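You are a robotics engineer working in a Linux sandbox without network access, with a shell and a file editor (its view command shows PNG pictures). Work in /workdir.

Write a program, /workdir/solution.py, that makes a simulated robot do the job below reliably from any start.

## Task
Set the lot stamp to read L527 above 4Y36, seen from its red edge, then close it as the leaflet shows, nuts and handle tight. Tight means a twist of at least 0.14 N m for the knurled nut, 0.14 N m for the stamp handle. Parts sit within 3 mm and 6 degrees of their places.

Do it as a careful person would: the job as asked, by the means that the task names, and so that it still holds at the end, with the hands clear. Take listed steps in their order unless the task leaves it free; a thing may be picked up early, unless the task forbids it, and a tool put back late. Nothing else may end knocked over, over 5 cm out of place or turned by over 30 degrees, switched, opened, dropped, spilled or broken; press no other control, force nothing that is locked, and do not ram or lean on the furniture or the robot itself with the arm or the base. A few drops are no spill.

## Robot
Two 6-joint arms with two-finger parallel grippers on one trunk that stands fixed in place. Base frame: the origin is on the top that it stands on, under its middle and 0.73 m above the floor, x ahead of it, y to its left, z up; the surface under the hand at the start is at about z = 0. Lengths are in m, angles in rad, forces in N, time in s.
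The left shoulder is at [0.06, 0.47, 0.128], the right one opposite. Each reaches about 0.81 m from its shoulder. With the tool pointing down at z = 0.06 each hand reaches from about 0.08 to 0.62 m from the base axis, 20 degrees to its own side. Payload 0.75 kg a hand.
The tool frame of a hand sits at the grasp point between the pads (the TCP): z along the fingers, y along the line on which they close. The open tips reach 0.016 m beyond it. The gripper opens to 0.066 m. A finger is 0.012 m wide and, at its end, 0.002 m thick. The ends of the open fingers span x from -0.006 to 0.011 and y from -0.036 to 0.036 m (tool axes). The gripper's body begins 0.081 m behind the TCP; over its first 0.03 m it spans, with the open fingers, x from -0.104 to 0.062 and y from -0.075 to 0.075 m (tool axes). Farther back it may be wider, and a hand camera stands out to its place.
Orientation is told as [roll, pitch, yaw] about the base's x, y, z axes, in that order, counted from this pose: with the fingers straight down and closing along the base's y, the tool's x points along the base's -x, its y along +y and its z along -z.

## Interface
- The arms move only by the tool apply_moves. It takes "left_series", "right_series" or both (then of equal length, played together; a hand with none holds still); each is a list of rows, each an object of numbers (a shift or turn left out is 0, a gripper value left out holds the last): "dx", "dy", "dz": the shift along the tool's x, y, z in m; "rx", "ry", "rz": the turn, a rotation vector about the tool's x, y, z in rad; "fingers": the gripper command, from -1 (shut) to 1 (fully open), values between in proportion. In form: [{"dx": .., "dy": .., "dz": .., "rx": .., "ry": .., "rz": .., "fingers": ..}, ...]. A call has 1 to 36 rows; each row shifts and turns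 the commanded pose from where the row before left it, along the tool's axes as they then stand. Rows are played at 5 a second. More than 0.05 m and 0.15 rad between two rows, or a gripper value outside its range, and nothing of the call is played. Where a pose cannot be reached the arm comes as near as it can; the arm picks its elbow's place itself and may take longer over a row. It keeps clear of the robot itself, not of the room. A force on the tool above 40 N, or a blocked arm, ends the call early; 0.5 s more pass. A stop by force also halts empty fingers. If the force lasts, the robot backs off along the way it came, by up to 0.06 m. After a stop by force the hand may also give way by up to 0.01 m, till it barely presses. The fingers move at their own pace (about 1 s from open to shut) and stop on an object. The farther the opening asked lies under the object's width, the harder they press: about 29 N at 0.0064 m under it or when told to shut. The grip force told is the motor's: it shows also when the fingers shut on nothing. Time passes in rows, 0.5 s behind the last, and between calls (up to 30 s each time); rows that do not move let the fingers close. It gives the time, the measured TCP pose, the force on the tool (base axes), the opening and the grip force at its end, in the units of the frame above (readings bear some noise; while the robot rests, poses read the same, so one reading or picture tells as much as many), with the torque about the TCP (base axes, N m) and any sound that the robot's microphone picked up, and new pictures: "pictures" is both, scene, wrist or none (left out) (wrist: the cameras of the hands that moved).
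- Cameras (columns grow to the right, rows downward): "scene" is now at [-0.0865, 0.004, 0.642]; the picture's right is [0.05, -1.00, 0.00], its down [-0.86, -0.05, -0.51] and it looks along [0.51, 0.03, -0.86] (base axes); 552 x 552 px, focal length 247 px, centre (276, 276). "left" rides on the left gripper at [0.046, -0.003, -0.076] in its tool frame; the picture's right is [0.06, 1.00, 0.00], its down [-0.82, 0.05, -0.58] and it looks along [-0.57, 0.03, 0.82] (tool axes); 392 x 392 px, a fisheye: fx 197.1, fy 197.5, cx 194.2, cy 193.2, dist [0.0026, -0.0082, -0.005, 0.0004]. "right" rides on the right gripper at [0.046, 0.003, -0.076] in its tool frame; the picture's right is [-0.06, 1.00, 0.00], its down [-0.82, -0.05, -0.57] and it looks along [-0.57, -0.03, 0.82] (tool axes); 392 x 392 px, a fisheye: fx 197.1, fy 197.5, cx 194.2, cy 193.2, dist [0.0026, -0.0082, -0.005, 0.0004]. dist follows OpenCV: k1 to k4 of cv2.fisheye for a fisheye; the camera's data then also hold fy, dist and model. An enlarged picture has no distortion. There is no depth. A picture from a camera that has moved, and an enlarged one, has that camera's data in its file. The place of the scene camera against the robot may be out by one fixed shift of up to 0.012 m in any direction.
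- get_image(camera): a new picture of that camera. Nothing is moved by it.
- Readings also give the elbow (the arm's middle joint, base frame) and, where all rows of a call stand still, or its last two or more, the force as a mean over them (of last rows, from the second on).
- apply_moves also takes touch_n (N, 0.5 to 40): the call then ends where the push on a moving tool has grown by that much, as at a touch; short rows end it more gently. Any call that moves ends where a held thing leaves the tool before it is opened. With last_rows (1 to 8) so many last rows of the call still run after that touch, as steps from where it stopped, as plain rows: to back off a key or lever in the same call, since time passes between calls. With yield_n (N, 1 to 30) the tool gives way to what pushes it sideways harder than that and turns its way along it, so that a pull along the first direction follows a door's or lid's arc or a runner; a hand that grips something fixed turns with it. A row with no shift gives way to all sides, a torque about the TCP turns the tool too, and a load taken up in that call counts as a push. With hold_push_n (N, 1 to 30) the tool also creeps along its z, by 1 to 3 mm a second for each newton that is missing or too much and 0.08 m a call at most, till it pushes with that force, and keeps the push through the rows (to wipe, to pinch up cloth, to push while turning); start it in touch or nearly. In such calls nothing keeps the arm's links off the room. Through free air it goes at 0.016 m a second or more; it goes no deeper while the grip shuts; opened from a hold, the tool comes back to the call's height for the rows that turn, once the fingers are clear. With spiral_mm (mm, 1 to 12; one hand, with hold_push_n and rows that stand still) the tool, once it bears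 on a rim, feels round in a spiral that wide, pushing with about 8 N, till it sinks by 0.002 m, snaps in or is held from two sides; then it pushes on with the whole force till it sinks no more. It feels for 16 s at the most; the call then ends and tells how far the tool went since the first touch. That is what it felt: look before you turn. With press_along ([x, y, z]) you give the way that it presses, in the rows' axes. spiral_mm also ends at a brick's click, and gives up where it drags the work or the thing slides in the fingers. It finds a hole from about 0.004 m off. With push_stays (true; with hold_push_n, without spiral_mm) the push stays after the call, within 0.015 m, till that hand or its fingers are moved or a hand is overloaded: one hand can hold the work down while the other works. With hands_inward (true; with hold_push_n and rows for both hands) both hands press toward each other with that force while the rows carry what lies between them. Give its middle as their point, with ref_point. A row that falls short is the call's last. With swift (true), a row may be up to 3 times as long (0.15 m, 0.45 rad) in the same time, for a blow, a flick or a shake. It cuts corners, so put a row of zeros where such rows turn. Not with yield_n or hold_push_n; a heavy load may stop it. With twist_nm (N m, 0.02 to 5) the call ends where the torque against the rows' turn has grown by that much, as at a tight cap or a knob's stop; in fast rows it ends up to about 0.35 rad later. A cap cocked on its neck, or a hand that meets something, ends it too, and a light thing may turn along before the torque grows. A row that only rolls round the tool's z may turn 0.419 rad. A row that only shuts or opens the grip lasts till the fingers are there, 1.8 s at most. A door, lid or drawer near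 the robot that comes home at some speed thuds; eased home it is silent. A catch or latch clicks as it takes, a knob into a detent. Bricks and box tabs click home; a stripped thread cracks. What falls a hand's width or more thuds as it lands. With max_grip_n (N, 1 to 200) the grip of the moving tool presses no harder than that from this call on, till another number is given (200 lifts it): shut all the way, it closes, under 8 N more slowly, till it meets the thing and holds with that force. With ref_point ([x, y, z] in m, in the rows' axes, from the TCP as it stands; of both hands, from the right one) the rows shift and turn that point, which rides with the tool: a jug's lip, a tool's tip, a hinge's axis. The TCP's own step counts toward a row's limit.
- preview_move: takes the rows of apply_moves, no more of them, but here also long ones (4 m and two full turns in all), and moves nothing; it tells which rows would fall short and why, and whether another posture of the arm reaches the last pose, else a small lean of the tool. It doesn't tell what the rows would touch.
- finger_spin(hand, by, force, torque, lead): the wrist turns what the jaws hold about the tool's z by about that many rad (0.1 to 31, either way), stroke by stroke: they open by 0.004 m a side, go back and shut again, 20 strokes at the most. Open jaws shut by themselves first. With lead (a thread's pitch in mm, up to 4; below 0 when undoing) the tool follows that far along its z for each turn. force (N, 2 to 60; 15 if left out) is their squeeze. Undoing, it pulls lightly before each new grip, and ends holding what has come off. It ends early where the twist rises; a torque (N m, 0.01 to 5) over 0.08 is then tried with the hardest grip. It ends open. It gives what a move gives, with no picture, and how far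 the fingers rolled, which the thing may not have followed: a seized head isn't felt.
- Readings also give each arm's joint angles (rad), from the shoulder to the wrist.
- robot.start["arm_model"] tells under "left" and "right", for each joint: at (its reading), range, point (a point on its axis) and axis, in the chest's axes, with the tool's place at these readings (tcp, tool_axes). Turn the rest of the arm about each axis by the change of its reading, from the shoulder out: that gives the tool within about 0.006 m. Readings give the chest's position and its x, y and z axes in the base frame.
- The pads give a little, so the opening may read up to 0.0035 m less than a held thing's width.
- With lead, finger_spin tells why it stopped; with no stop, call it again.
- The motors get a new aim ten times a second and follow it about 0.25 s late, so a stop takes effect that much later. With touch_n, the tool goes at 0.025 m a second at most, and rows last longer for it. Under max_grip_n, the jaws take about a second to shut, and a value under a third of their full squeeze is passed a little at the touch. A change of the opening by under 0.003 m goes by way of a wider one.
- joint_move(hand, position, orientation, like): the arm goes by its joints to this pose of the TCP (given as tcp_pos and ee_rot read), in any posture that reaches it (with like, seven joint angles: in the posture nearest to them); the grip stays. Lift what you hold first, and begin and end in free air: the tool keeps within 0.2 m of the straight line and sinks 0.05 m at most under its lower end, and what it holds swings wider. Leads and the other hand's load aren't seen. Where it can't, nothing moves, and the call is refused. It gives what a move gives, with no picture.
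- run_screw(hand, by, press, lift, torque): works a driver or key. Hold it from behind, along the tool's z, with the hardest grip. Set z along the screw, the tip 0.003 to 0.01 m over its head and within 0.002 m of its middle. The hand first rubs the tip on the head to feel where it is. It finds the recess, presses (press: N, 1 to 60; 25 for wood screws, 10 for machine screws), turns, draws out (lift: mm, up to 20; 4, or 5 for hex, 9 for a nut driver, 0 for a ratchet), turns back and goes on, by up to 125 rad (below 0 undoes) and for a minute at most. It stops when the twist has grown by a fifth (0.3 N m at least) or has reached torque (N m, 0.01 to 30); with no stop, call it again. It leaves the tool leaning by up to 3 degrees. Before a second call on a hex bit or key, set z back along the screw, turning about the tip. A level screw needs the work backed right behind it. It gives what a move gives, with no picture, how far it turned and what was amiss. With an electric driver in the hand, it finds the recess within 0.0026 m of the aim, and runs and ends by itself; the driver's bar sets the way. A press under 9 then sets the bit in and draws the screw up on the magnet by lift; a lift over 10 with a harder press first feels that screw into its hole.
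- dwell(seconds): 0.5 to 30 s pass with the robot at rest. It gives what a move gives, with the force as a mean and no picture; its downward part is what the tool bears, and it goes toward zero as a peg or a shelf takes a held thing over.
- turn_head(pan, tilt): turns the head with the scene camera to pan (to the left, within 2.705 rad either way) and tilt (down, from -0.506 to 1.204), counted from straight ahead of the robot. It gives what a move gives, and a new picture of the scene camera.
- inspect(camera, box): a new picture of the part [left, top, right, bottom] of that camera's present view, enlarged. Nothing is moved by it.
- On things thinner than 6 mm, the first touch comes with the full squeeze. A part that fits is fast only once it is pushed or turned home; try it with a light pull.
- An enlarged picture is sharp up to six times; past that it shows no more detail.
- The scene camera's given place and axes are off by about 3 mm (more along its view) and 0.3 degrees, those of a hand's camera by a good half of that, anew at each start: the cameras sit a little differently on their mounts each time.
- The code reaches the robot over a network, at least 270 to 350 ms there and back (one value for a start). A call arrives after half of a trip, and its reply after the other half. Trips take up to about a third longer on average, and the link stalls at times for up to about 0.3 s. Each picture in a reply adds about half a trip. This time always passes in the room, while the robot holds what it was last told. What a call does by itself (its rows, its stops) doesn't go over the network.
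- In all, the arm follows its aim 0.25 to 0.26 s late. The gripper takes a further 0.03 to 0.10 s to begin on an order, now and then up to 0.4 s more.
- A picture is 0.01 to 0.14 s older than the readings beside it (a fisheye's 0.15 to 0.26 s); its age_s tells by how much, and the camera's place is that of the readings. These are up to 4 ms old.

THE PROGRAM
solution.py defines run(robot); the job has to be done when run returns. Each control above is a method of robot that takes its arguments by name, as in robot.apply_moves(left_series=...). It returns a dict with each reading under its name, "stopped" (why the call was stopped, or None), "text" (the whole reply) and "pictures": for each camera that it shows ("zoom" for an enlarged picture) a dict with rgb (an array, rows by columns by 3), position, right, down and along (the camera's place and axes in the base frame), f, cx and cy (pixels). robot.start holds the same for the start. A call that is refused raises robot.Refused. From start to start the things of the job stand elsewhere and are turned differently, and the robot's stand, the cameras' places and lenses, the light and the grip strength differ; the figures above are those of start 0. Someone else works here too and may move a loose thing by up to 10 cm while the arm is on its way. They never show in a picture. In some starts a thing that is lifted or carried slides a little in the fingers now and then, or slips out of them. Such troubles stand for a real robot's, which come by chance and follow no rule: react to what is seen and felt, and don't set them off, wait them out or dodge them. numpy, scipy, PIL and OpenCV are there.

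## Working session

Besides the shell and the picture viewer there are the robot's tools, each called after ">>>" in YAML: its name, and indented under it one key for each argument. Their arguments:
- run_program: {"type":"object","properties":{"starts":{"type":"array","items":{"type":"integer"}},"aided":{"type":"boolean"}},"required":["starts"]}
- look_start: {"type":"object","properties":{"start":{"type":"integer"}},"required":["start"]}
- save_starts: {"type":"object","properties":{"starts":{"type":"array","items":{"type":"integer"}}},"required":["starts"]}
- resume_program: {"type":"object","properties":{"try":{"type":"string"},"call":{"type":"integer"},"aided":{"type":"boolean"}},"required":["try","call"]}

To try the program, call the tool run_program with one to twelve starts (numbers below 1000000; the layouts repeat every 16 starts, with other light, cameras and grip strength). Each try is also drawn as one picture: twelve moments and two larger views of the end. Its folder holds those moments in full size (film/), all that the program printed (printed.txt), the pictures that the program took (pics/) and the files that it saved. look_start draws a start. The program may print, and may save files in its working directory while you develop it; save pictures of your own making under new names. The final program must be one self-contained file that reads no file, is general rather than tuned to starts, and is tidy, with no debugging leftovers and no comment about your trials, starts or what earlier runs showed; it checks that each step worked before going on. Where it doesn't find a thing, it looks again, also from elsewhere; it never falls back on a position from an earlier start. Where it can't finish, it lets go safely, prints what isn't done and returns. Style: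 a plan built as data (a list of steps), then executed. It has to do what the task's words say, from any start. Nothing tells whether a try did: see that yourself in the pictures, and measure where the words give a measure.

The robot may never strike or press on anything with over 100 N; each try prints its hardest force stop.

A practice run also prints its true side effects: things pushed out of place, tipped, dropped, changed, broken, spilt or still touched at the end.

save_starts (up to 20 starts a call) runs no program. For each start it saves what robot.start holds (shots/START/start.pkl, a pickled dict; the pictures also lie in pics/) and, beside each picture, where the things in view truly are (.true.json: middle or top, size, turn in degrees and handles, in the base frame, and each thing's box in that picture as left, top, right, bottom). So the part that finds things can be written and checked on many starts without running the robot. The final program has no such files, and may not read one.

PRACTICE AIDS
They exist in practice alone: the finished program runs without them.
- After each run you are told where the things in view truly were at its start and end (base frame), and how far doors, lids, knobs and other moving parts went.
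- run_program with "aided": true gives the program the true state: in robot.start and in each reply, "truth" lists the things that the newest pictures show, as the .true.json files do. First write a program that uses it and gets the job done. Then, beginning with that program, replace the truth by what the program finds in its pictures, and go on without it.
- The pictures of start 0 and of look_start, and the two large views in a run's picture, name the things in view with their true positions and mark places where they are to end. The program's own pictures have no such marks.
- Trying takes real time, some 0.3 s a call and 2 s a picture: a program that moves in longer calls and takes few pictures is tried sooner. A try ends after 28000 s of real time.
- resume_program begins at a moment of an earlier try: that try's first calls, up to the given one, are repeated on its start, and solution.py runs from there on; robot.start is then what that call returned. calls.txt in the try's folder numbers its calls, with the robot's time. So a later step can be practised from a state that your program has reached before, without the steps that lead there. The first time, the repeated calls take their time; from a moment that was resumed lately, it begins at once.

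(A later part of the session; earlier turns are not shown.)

View /tmp/a.png

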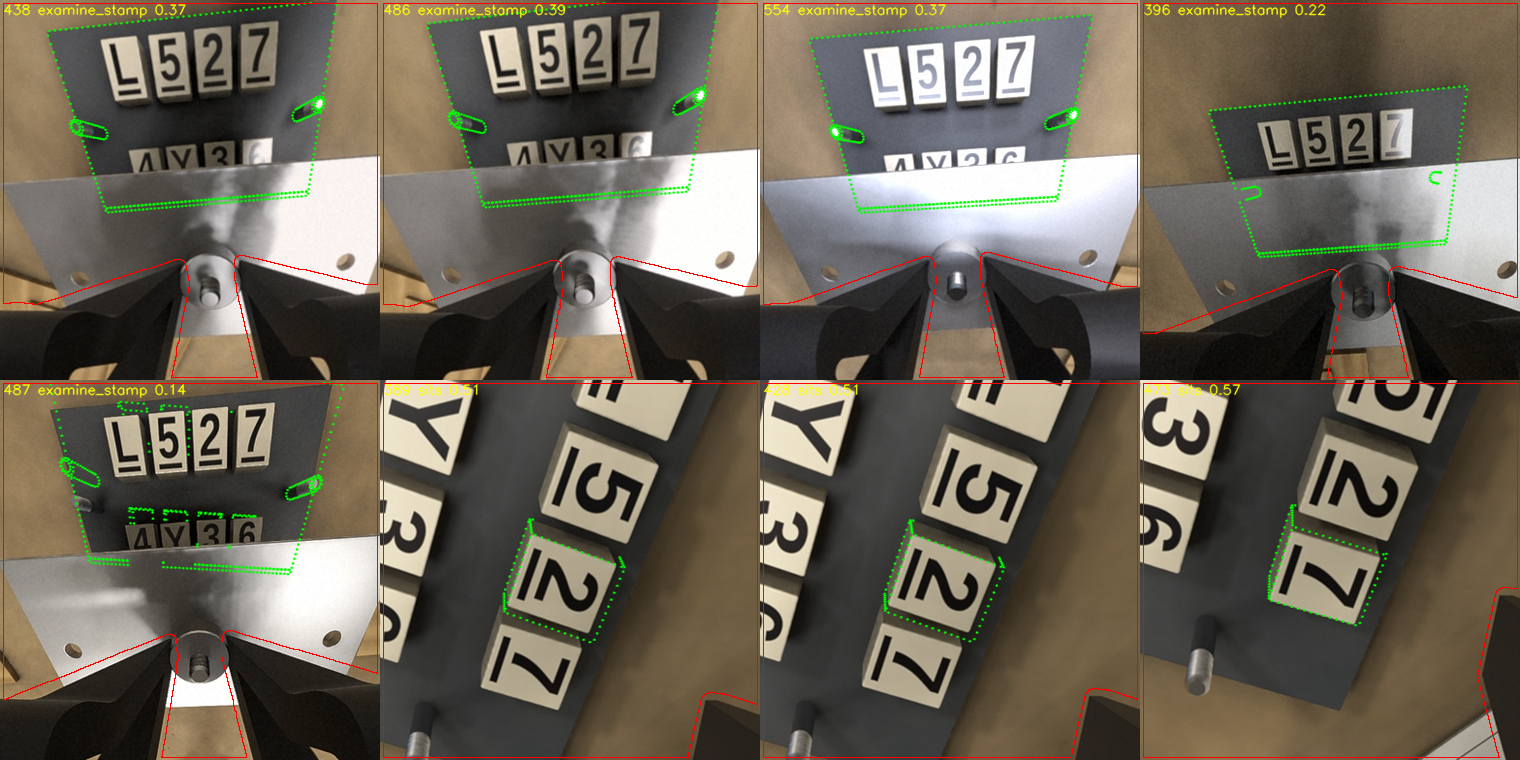

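```bash
cd /workdir; wc -l src/*; cat mk.sh; cat src/a_geom.py src/b_shapes.py
```

```text
   84 src/a_geom.py
  148 src/b_shapes.py
  173 src/c_view.py
  313 src/d_arm.py
  169 src/e_bench.py
  110 src/e_signs.py
  186 src/f_survey.py
  425 src/g_hand.py
  104 src/h_route.py
  249 src/i_job.py
 1961 total
#!/bin/sh
cd /workdir; cat src/*.py "$@" > solution.py; python3 -m py_compile solution.py; date
import collections
import contextlib
import functools
import itertools

import cv2
import numpy as np
from scipy import ndimage
from scipy.optimize import least_squares
from scipy.spatial import cKDTree
from scipy.spatial.transform import Rotation

MM = 0.001
DEG = np.pi / 180
X, Y, Z = np.eye(3)


# ---------------------------------------------------------------- poses

def pose(position=(0, 0, 0), axes=None):
    T = np.eye(4)
    T[:3, 3] = position
    if axes is not None:
        T[:3, :3] = axes
    return T


def rot(vector):
    return cv2.Rodrigues(np.asarray(vector, float))[0]


def rotvec(axes):
    return Rotation.from_matrix(axes[:3, :3]).as_rotvec()


def inv(T):
    return pose(-T[:3, :3].T @ T[:3, 3], T[:3, :3].T)


def carry(T, points):
    return np.asarray(points) @ T[:3, :3].T + T[:3, 3]


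def norm(vector):
    return np.linalg.norm(vector, axis=-1)


def unit(vector):
    return vector / np.maximum(norm(vector), 1e-12)[..., None]


def wrap(angle):
    return (angle + np.pi) % (2 * np.pi) - np.pi


def nudged(T, change):
    """T shifted and turned about its own origin by a six-vector in the outer axes."""
    return pose(T[:3, 3] + change[:3], rot(change[3:]) @ T[:3, :3])


def gap(T, start):
    """The six-vector that nudges start into T."""
    return np.r_[T[:3, 3] - start[:3, 3], rotvec(T[:3, :3] @ start[:3, :3].T)]


def raised(T, height):
    return pose(height * Z) @ T


def yaw_of(T):
    return np.arctan2(T[1, 0], T[0, 0])


def flat(position, yaw):
    return pose(position, rot(yaw * Z))


def angle_between(a, b):
    return np.arctan2(norm(np.cross(a, b)), a @ b)


def swing(a, b):
    """The shortest turn that takes direction a to direction b."""
    return rot(unit(np.cross(a, b)) * angle_between(a, b))


# ---------------------------------------------------------------- shapes of the parts

class Shape:
    """A rigid body of boxes, box-shaped cuts and turned profiles, given in millimetres."""

    RAY = np.r_[0.3, 0.7, 1.2, 2, 3, 4, np.arange(5.5, 30, 2), np.arange(31, 75, 4)] * MM

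    def __init__(self, boxes=(), cuts=(), turned=(), bores=(), spacing=2.0):
        self.spacing = spacing * MM
        self.boxes = [np.array(b, float) * MM for b in boxes]
        self.cuts = [np.array(b, float) * MM for b in cuts]
        self.turned = [(np.array(at, float) * MM, np.array(rz, float) * MM) for at, rz in turned]
        edges = [edge for box in self.boxes + self.cuts for edge in self.box_edges(box)]
        edges += [self.ring(at, r, z) for at, profile in self.turned for r, z in profile]
        edges += [self.ring(np.array(at) * MM, r * MM, z * MM) for at, r, z in bores]
        self.points, self.tangents = (np.concatenate(part) for part in zip(*edges))
        self.low, self.high = self.points.min(0), self.points.max(0)
        self.middle = (self.low + self.high) / 2
        self.corners = np.array(list(itertools.product(*zip(self.low, self.high))))

    def line(self, a, b):
        count = max(1, round(norm(b - a) / self.spacing))
        share = (np.arange(count)[:, None] + 0.5) / count
        return a + share * (b - a), np.tile(unit(b - a), (count, 1))

    def ring(self, at, radius, z):
        count = max(12, round(2 * np.pi * radius / self.spacing))
        angle = np.arange(count)[:, None] * 2 * np.pi / count
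        return (np.r_[at, z] + radius * (np.cos(angle) * X + np.sin(angle) * Y),
                np.cos(angle) * Y - np.sin(angle) * X)

    def box_edges(self, box):
        corners = np.array(list(itertools.product(*box.T)))
        return [self.line(a, b) for a, b in itertools.combinations(corners, 2)
                if np.count_nonzero(a != b) == 1]

    def solid(self, points, margin=-0.02 * MM):
        x, y, z = np.moveaxis(points, -1, 0)

        def within(box, extra):
            (x0, y0, z0), (x1, y1, z1) = box[0] - extra, box[1] + extra
            return (x > x0) & (x < x1) & (y > y0) & (y < y1) & (z > z0) & (z < z1)

        inside = np.zeros(x.shape, bool)
        for box in self.boxes:
            inside |= within(box, margin)
        for cut in self.cuts:
            inside &= ~within(cut, np.array([-margin, -margin, 1]))
        for at, profile in self.turned:
            radius = np.interp(z, profile[:, 1], profile[:, 0])
            inside |= ((np.hypot(x - at[0], y - at[1]) < radius + margin)
                       & (z > profile[0, 1] - margin) & (z < profile[-1, 1] + margin))
        return inside

    def hides(self, points, eye, margin=-0.02 * MM):
        rays = points[:, None] + self.RAY[:, None] * unit(eye - points)[:, None]
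        near = np.all((rays > self.low - 3 * MM) & (rays < self.high + 3 * MM), axis=-1)
        near[near] = self.solid(rays[near], margin)
        return near.any(1)

    def outline(self, eye):
        """Points and tangents of the edges and rims that show from eye."""
        edges = [(self.points, self.tangents)]
        for at, profile in self.turned:
            toward = eye[:2] - at
            for (r0, z0), (r1, z1) in zip(profile, profile[1:]):
                cosine = (r0 + (r1 - r0) / (z1 - z0) * (eye[2] - z0)) / max(norm(toward), 1e-9)
                for side in (-1, 1) if abs(cosine) < 1 else ():
                    angle = np.arctan2(toward[1], toward[0]) + side * np.arccos(cosine)
                    out = np.cos(angle) * X + np.sin(angle) * Y
                    edges.append(self.line(np.r_[at, z0] + r0 * out, np.r_[at, z1] + r1 * out))
        points, tangents = (np.concatenate(part) for part in zip(*edges))
        shown = ~self.hides(points, eye)
        return points[shown], tangents[shown]

    def distance(self, points):
        """How far points lie outside the body, with cuts and waists taken as filled."""
        excesses = [np.abs(points - box.mean(0)) - np.ptp(box, axis=0) / 2 for box in self.boxes]
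        for at, profile in self.turned:
            bottom, top = profile[[0, -1], 1]
            excesses.append(np.c_[norm(points[:, :2] - at) - profile[:, 0].max(),
                                  np.abs(points[:, 2] - (top + bottom) / 2) - (top - bottom) / 2])
        return np.min([norm(np.maximum(e, 0)) + np.minimum(e.max(1), 0) for e in excesses], axis=0)


class Lines(Shape):
    """Edges that always show, given as chains of corners."""

    def __init__(self, chains, spacing):
        self.spacing = spacing * MM
        edges = [self.line(a, b) for chain in chains for a, b in zip(chain, chain[1:])]
        self.points, self.tangents = (np.concatenate(part) for part in zip(*edges))
        self.middle = self.points.mean(0)

    def outline(self, eye):
        return self.points, self.tangents


class Fingers(Lines):
    """The two fingers at one opening, in the tool's axes: their silhouette and their cross-sections."""

    RIM = np.array([(15.1, 16.2, -15), (9.3, 1.7, 16), (9.3, 0, 16), (-0.8, 0, 16), (-11.4, 2.9, -15)]) * MM
    SECTIONS = np.array([(-81, -25, 25, 6, 33), (-56, -25, 34, 5, 33), (-42, -21, 22, 5, 29),
                         (16, -0.8, 9.3, 0, 1.7)]) * MM

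    def __init__(self, opening):
        self.opening = opening
        super().__init__(self.pair(self.RIM), spacing=2)

    def pair(self, points):
        return [(points + self.opening / 2 * Y) * [1, side, 1] for side in (-1, 1)]

    def skin(self, heights):
        """Points round each finger at the given heights in millimetres."""
        points = []
        for z in np.array(heights) * MM:
            x0, x1, y0, y1 = (np.interp(z, self.SECTIONS[:, 0], side) for side in self.SECTIONS.T[1:])
            points += [(x, y, z) for x in np.linspace(x0, x1, 2 + int((x1 - x0) / 0.009)) for y in (y0, y1)]
        return self.pair(np.array(points))


POCKETS = [(x, y) for y in (22, -22) for x in (-34.5, -11.5, 11.5, 34.5)]
STUDS = [(-62, 0), (62, 0)]
STUD = Shape(turned=[((0, 0), [(3, 0), (3, 12), (2.1, 13)])], spacing=0.8)
FRAME = Shape(boxes=[[(-76, -43, 4), (76, 43, 13)], [(-76, -45.9, 4), (76, -43, 13)]],
              cuts=[[(x - 7.65, y - 9.65, 4), (x + 7.65, y + 9.65, 13)] for x, y in POCKETS],
              turned=[(at, [(3, 13), (3, 46), (2.1, 47)]) for at in STUDS], spacing=3)
TYPE = Shape(boxes=[[(-9, -11, 13), (9, 11, 28)], [(-7, -9, 3), (7, 9, 13)]], spacing=1.6)
PLATE = Shape(boxes=[[(-76, -40, 1), (76, 40, 6)]], bores=[(at, 3.7, 6) for at in STUDS], spacing=3,
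              turned=[((0, 0), [(13, 6), (13, 20)]), ((0, 0), [(4, 20), (4, 31), (3, 32)])])
NUT = Shape(turned=[((0, 0), [(7, 0), (7, 3)]), ((0, 0), [(11, 3), (11, 13)])],
            bores=[((0, 0), 3.3, z) for z in (0, 13)], spacing=1.6)
COLLAR_ON_TOP = Shape(turned=[((0, 0), [(7, 13), (7, 16)])], spacing=1)
HANDLE = Shape(turned=[((0, 0), [(14, 0), (14, 15), (10.5, 25), (19, 34), (19, 49), (11, 58)])], spacing=2.5)
BOARD = Shape(boxes=[[(-145, -135, 0), (145, 135, 8)]], spacing=8)
RAILS = Shape(boxes=[[(x - 16.5, -115, 8), (x + 16.5, 115, 14)] for x in (-85, 0, 85)], spacing=8)
LEAFLET = Shape(boxes=[[(0, -210, 0), (110, 210, 297)]], spacing=50)
LEAFLET_LEAN = pose(axes=rot(27 * DEG * Y))
LEAFLET_FOOT = Lines([carry(LEAFLET_LEAN, [(0, -0.21, 0.08), (0, -0.21, 0), (0, 0.21, 0), (0, 0.21, 0.08)])], spacing=8)
WALL = Shape(boxes=[[(0, -900, 0), (100, 900, 900)], [(-150, -900, 420), (0, 900, 900)]], spacing=500)
MAST = Shape(boxes=[[(-75, -30, 0), (30, 30, 600)]], turned=[((0, 0), [(56, 0), (56, 50)])], spacing=20)
ARM_BASE = Shape(turned=[((0, 0), [(110, 0), (110, 8)]), ((0, 0), [(68, 8), (68, 165)])], spacing=20)
ARM_FOOT = np.array([(103.5, 20, 6), (103.5, -39, 6), (103.5, -39, 0), (43.5, -99, 0), (-41.5, -99, 0),
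                     (-75, -65.5, 0)]) * MM
PALM = Shape(boxes=[[(-22, -72, -108), (25, 72, -81)], [(-22, -24, -108), (62, 24, -78)], [(0, -72, -108), (1, 72, -81)],
                    [(-112, -24, -150), (-22, 24, -94)], [(-28, -38, -225), (35, 38, -108)]], spacing=14)
```

```bash
cd /workdir; cat src/c_view.py src/e_bench.py
```

```text
# ---------------------------------------------------------------- fitting shapes to pictures

def camera_pose(picture):
    axes = np.stack([picture["right"], picture["down"], picture["along"]], axis=1)
    u, _, vt = np.linalg.svd(axes)
    return pose(picture["position"], u @ vt)


def sample(image, pixels):
    """Bilinear values of an image at an array of (column, row) pairs."""
    pixels = np.asarray(pixels, np.float32)
    table = pixels.reshape(-1, pixels.shape[-2], 2)
    values = np.concatenate([cv2.remap(image, table[i:i + 30000], None, cv2.INTER_LINEAR,
                                       borderMode=cv2.BORDER_REPLICATE)
                             for i in range(0, len(table), 30000)])
    return values.reshape(pixels.shape[:-1] + image.shape[2:])


class View:
    """An undistorted picture with its camera's pose, and the pixels that can be trusted."""

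    def __init__(self, picture, camera, blur=0.8):
        self.camera = camera
        self.rgb = picture["rgb"].astype(np.float32)
        self.f = picture["f"]
        self.centre = np.array([picture["cx"], picture["cy"]]) - 0.5
        self.blur = blur
        self.smooth = cv2.GaussianBlur(self.rgb, (0, 0), blur)
        self.clear = np.zeros(self.rgb.shape[:2], np.uint8)
        self.clear[3:-3, 3:-3] = 1

    @property
    def eye(self):
        return self.camera[:3, 3]

    def project(self, points):
        local = carry(inv(self.camera), points)
        return self.centre + self.f * local[..., :2] / np.maximum(local[..., 2:], 1e-3)

    def ground(self, pixel, z):
        """The point at height z that shows at a pixel."""
        ray = self.camera[:3, :3] @ np.r_[(pixel - self.centre) / self.f, 1]
        return self.eye + ray * (z - self.eye[2]) / min(ray[2], -1e-3)

    def scale(self, point):
        """Pixels to the metre at a point."""
        return self.f / max(carry(inv(self.camera), point)[2], 0.01)

    def shows(self, pixels):
        height, width = self.clear.shape
        index = np.clip(np.rint(pixels), 0, [width - 1, height - 1]).astype(int)
        return self.clear[index[..., 1], index[..., 0]] > 0

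    def blank(self, points, margin):
        """Distrust the pixels within the hull of some points."""
        hull = cv2.convexHull(np.rint(self.project(points)).clip(-3e4, 3e4).astype(np.int32))
        cv2.fillConvexPoly(self.clear, hull, 0)
        cv2.polylines(self.clear, [hull], True, 0, int(2 * margin + 1))

    def colours(self, points):
        return sample(self.smooth, self.project(points))

    def outline(self, shape, T, others=()):
        """A shape's visible edge points in its own axes, with their pixels and edge normals."""
        points, tangents = shape.outline(carry(inv(T), self.eye))
        shown = self.shows(self.project(carry(T, points)))
        for other, where in others:
            back = inv(where)
            shown[shown] = ~other.hides(carry(back @ T, points[shown]), carry(back, self.eye), 0.8 * MM)
        points, tangents = points[shown], tangents[shown]
        pixels = self.project(carry(T, points))
        along = unit(self.project(carry(T, points + 0.1 * MM * tangents)) - pixels)
        return points, pixels, along[:, ::-1] * [-1, 1]

    def edges_across(self, pixels, normals, reach):
        """Offsets and strengths of the picture's edges along each normal."""
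        steps = np.arange(-np.ceil(reach) - 2, np.ceil(reach) + 3)
        line = pixels[:, None] + steps[:, None] * normals[:, None]
        aside = 1.5 * self.blur * normals[:, None, ::-1] * [-1, 1]
        profile = sum(sample(self.smooth, line + k * aside) for k in (-1, 0, 1)) / 3
        slope = norm(profile[:, 2:] - profile[:, :-2])
        before, here, after = slope[:, :-2], slope[:, 1:-1], slope[:, 2:]
        peak = (here > before) & (here >= after) & self.shows(line[:, 2:-2])
        offsets = steps[2:-2] + peak * 0.5 * (after - before) / np.maximum(2 * here - before - after, 1e-6)
        contrast = here * self.blur / (profile[:, 2:-2].mean(-1) + 30)
        return offsets, peak * np.clip((contrast - FAINT_EDGE) / CLEAR_EDGE, 0, 1)


FAINT_EDGE, CLEAR_EDGE = 0.03, 0.10


class Fit:
    """A shape's pose as fitted, what the picture alone tells of it, and how well it matched."""

    def __init__(self, T, information=None, match=0.0, count=0):
        self.pose, self.information, self.match, self.count = T, information, match, count


def uncrowded(pixels, normals, distance):
    """False for edge points with a second, parallel edge too near to be told apart."""
    pairs = cKDTree(pixels).query_pairs(3 * distance, output_type="ndarray")
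    a, b = pairs.T
    across = np.abs(np.sum((pixels[b] - pixels[a]) * normals[a], axis=1))
    parallel = np.abs(np.sum(normals[a] * normals[b], axis=1)) > 0.995
    alone = np.ones(len(pixels), bool)
    alone[pairs[parallel & (across > 0.25 * distance) & (across < distance)].ravel()] = False
    return alone


def refine(view, shape, start, spread, others=(), reach=4.0, prior=None):
    """Pull a shape onto the picture's edges; spread says how far it may be from the prior pose."""
    T, prior = start, start if prior is None else prior
    stiffness = np.diag(np.asarray(spread, float) ** -2.0) if np.ndim(spread) == 1 else np.linalg.inv(spread)
    fine = 0.7 * view.blur
    for width in np.geomspace(max(reach / 2, fine), fine, 4).tolist() + [fine]:
        points, pixels, normals = view.outline(shape, T, others)
        if len(points) < 12:
            return Fit(T)
        offsets, strength = view.edges_across(pixels, normals, 2.5 * width)
        trust = np.where(uncrowded(pixels, normals, 3.5 * view.blur), 1, 0.15)
        rows = np.arange(len(points))
        for _ in range(4):
            world = carry(T, points)
            now = view.project(world)
            misses = offsets - np.sum((now - pixels) * normals, axis=1)[:, None]
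            weights = strength / (1 + (misses / (1.5 * width)) ** 2) ** 2
            best = weights.argmax(1)
            miss, weight = misses[rows, best], weights[rows, best]
            pull = np.stack([np.sum((view.project(world + 1e-5 * axis) - now) * normals, axis=1)
                             for axis in (X, Y, Z)], axis=1) / 1e-5
            jacobian = np.hstack([pull, np.cross(world - T[:3, 3], pull)])
            weighted = jacobian.T * (trust * weight / (2 * width) ** 2)
            information = weighted @ jacobian
            T = nudged(T, np.linalg.solve(information + stiffness, weighted @ miss - stiffness @ gap(T, prior)))
    return Fit(T, information, np.average(weight, weights=trust), len(points))


def sweep(view, shape, poses, reach, others=(), keep=1):
    """The best matches of a shape's outline, each pose being slid up to reach across the picture."""
    middle = carry(poses[0], shape.middle)
    scale = view.scale(middle)
    shrink = min(1.0, 1 / (scale * 0.45 * shape.spacing))
    slide = int(np.ceil(reach * scale * shrink))
    outlines = [view.outline(shape, T, others)[1:] for T in poses]
    if min(len(pixels) for pixels, _ in outlines) < 12:
        return []
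    everything = np.concatenate([pixels for pixels, _ in outlines])
    corner = everything.min(0) - (slide + 2) / shrink
    width, height = (np.ptp(everything, axis=0) * shrink + 2 * slide + 6).astype(int)
    grid = corner + np.stack(np.meshgrid(np.arange(width), np.arange(height)), axis=-1) / shrink
    patch = sum(sample(view.smooth, grid + np.array(o) / shrink) for o in itertools.product((-0.3, 0.3), repeat=2))
    patch = np.log(patch / 4 + 30)
    slopes = np.stack([cv2.Sobel(patch, -1, 1, 0), cv2.Sobel(patch, -1, 0, 1)], axis=-1) / 4
    power = np.sqrt(np.sum(slopes ** 2, axis=(-1, -2))) + 1e-6
    shown = view.shows(grid)
    maps = []
    for angle in np.arange(12) * np.pi / 12:
        agree = (norm(slopes @ np.float32([np.cos(angle), np.sin(angle)])) / power) ** 8
        support = np.where(shown, agree * power ** 2 / (power ** 2 + 0.15 ** 2), np.float32(0.2))
        maps.append(cv2.GaussianBlur(support, (0, 0), 0.6))
    windows = np.lib.stride_tricks.sliding_window_view(np.stack(maps), (2 * slide + 1,) * 2, axis=(1, 2))
    found = []
    for T, (pixels, normals) in zip(poses, outlines):
        column, row = (np.rint((pixels - corner) * shrink).astype(int) - slide).T
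        way = np.rint(np.arctan2(normals[:, 1], normals[:, 0]) * 12 / np.pi).astype(int) % 12
        score = windows[way, row, column].mean(0)
        middle = carry(T, shape.middle)
        for v, u in np.argwhere((score == ndimage.maximum_filter(score, 7)) & (score > 0.85 * score.max())):
            there = view.ground(view.project(middle) + (np.array([u, v]) - slide) / shrink, middle[2])
            found.append((score[v, u], pose(there - middle) @ T))
    return sorted(found, key=lambda entry: -entry[0])[:keep]


# ---------------------------------------------------------------- the things on the bench

PAD, PAD_GIVE = np.array([3.8, 0, 11]) * MM, 1.2 * MM
UPRIGHT, ANY_WAY = (0, 0, 0), range(0, 360, 30)


class Kind:
    """A sort of part: its shape, how it can rest, where it is held, and how it goes into the stamp."""

    def __init__(self, name, shape, rests, bulk, width=(), hold=(), ways=(), turns=(0,),
                 play=(1, 3, 1), lead_in=0, thread=0, pitch=0):
        self.name, self.shape = name, shape
        self.bulk = bulk                           # the share of its height at which most of it shows
        self.width = np.array(width) * MM          # across its x and y, where it is held
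        self.hold = np.array(hold) * MM            # the point that goes between the fingers
        self.turns = np.array(turns) * DEG         # the turns that leave it looking the same
        self.play = play                           # by how many degrees it may turn in the fingers
        self.lead_in = lead_in * MM                # how high over its seat it first meets the stamp
        self.thread = thread * MM                  # how high over its seat it has to be turned from
        self.pitch = pitch * MM / (2 * np.pi)      # how far it sinks for each radian
        self.round = len(turns) > 2
        points = shape.points[::3]
        self.skin = np.r_[points, points[points[:, 2] < shape.low[2] + 1e-6] * [1, 1, 0]]
        self.rests = [(self.laid(rot(np.array(tilt) * DEG)), np.array(yaws) * DEG) for tilt, yaws in rests]
        self.grips = np.array([self.grip(way * DEG, lean * DEG) for way in ways for lean in range(0, 360, 15)])

    def named(self, sign):
        return f"{self.name} {sign}" if sign else self.name

    def laid(self, axes):
        """The pose with these axes in which the part touches the ground."""
        return pose(-(self.skin @ axes[2]).min() * Z, axes)

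    def grip(self, way, lean):
        """The part's pose in the tool's axes, for fingers that close in some direction and lean about it."""
        across = rot(way * Z) @ X
        along = rot(lean * across) @ -Z
        axes = np.stack([np.cross(across, along), across, along], axis=1)
        from_below = along[2] > 0.3
        return inv(pose(self.hold - 3 * MM * from_below * Z - axes @ PAD, axes))

    def span(self, grip):
        """The part's width between the fingers."""
        return self.width[np.abs(grip[..., 1, :2]).argmax(-1)]


FRAMES = Kind("frame", FRAME, [(UPRIGHT, range(0, 180, 3))], bulk=0.3)
TYPES = Kind("type", TYPE, [(UPRIGHT, range(0, 180, 10)), ((90, 0, 0), range(0, 360, 10)),
                            ((0, 90, 0), range(0, 360, 10)), ((180, 0, 0), range(0, 180, 10))],
             bulk=0.65, width=(18, 22), hold=(0, 0, 21.5), ways=(0, 90, 180, 270), play=(0.4, 0.5, 0.4), lead_in=12.5)
PLATES = Kind("back plate", PLATE, [(UPRIGHT, range(0, 180, 3))], bulk=0.2, width=(26, 26),
              hold=(0, 0, 14), ways=ANY_WAY, turns=(0, 180), play=(1, 3, 4), lead_in=18.5)
NUTS = Kind("nut", NUT, [(UPRIGHT, [0]), ((0, 90, 0), range(0, 360, 12)), ((180, 0, 0), [0])], bulk=0.5,
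            width=(22, 22), hold=(0, 0, 8), ways=ANY_WAY, turns=ANY_WAY, lead_in=12.5, thread=6, pitch=1)
HANDLES = Kind("handle", HANDLE, [(UPRIGHT, [0]), ((0, 82, 0), range(0, 360, 10))], bulk=0.55, width=(38, 38),
               hold=(0, 0, 41), ways=ANY_WAY, turns=ANY_WAY, lead_in=11.5, thread=5, pitch=1.25)


class Place(collections.namedtuple("Place", "kind position sign", defaults=[None])):
    """Where a part belongs, in millimetres along the frame's axes."""

    def __str__(self):
        return self.kind.named(self.sign)

    def poses(self, frame):
        return [frame.pose @ flat(np.array(self.position) * MM, turn) for turn in self.kind.turns]

    def nearest(self, frame, T):
        return min(self.poses(frame), key=lambda seat: norm(gap(seat, T)[3:]))


def tilt_of(T):
    return angle_between(T[:3, 2], Z)


class Thing:
    """A part as last seen."""

    def __init__(self, kind, T, match=0.0, sign=None, legibility=0.0):
        self.kind, self.shape, self.sign = kind, kind.shape, sign
        self.match, self.legibility = match, legibility
        self.seen_by = None                        # the hand whose camera has last had a look at it
        self.seat = None                           # once it is fitted, its pose in the frame's axes
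        self.thread_left = kind.thread
        self.place(T)

    def __str__(self):
        return self.kind.named(self.sign)

    def sureness(self):
        return self.match + self.legibility

    def place(self, T):
        """Note a new pose; a round thing that lies is given the one with its y axis level."""
        if self.kind.round and 40 * DEG < tilt_of(T) < 140 * DEG:
            level = unit(np.cross(Z, T[:3, 2]))
            T = pose(T[:3, 3], np.stack([np.cross(level, T[:3, 2]), level, T[:3, 2]], axis=1))
        self.pose = T

    @property
    def middle(self):
        return carry(self.pose, self.shape.middle)


class Bench:
    """All that is known to stand on the bench."""

    def __init__(self):
        self.things, self.boards, self.fixtures, self.robot_parts = [], [], [], [(MAST, np.eye(4))]
        self.frame = None

    def bodies(self, skip=()):
        return [(thing.shape, thing.pose) for thing in self.things if thing not in skip]

    def bodies_near(self, point, skip=(), reach=0.17):
        return [(shape, T) for shape, T in self.bodies(skip) if norm(T[:3, 3] - point) < reach]

    @property
    def stamp(self):
        return [thing for thing in self.things if thing.seat is not None]

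    @property
    def loose(self):
        return [thing for thing in self.things if thing.seat is None]

    @property
    def cover(self):
        """The part of the stamp that shows best from above."""
        return next((thing for thing in self.stamp if thing.kind is PLATES), self.frame)

    def note(self, thing):
        """Take note of a loose thing, and forget any other that was thought to be in its place."""
        self.things = self.stamp + [other for other in self.loose if norm(other.middle - thing.middle) > 0.012] + [thing]

    def move_stamp(self, part, T):
        """Note where the stamp stands, from the pose of one of its parts."""
        T = T @ inv(part.seat)
        for thing in self.stamp:
            thing.pose = T @ thing.seat

    def shift(self, by):
        """Move all that only the head has seen."""
        self.boards, self.fixtures = ([(shape, pose(by) @ T) for shape, T in bodies]
                                      for bodies in (self.boards, self.fixtures))
        for thing in self.loose:
            thing.pose = pose(by) @ thing.pose

    def room(self, points, skip=(), most=0.04):
        """How far each point lies from everything that stands on the bench, up to most."""
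        room = np.full(len(points), most)
        fixed = [body for body in self.boards + self.fixtures + self.robot_parts if body[0] not in skip]
        for shape, T in self.bodies(skip) + fixed:
            corners = carry(T, shape.corners)
            near = np.all((points > corners.min(0) - most) & (points < corners.max(0) + most), axis=1)
            if near.any():
                room[near] = np.minimum(room[near], shape.distance(carry(inv(T), points[near])))
        return room

    def floor_at(self, point, skip=()):
        """The height of whatever a thing at this place would rest on."""
        column = np.c_[np.tile(point[:2], (41, 1)), np.arange(41) * MM]
        return column[self.room(column, skip) < 0.5 * MM, 2].max(initial=0)

    def height_near(self, points, skip=(), reach=0.14):
        """The top of the tallest loose thing that stands, or may have been moved, under some points."""
        return max([0.04] + [carry(T, shape.corners)[:, 2].max() for shape, T in self.bodies(skip)
                             if norm(points[:, :2] - T[:2, 3]).min() < reach + shape.high[0]])
```

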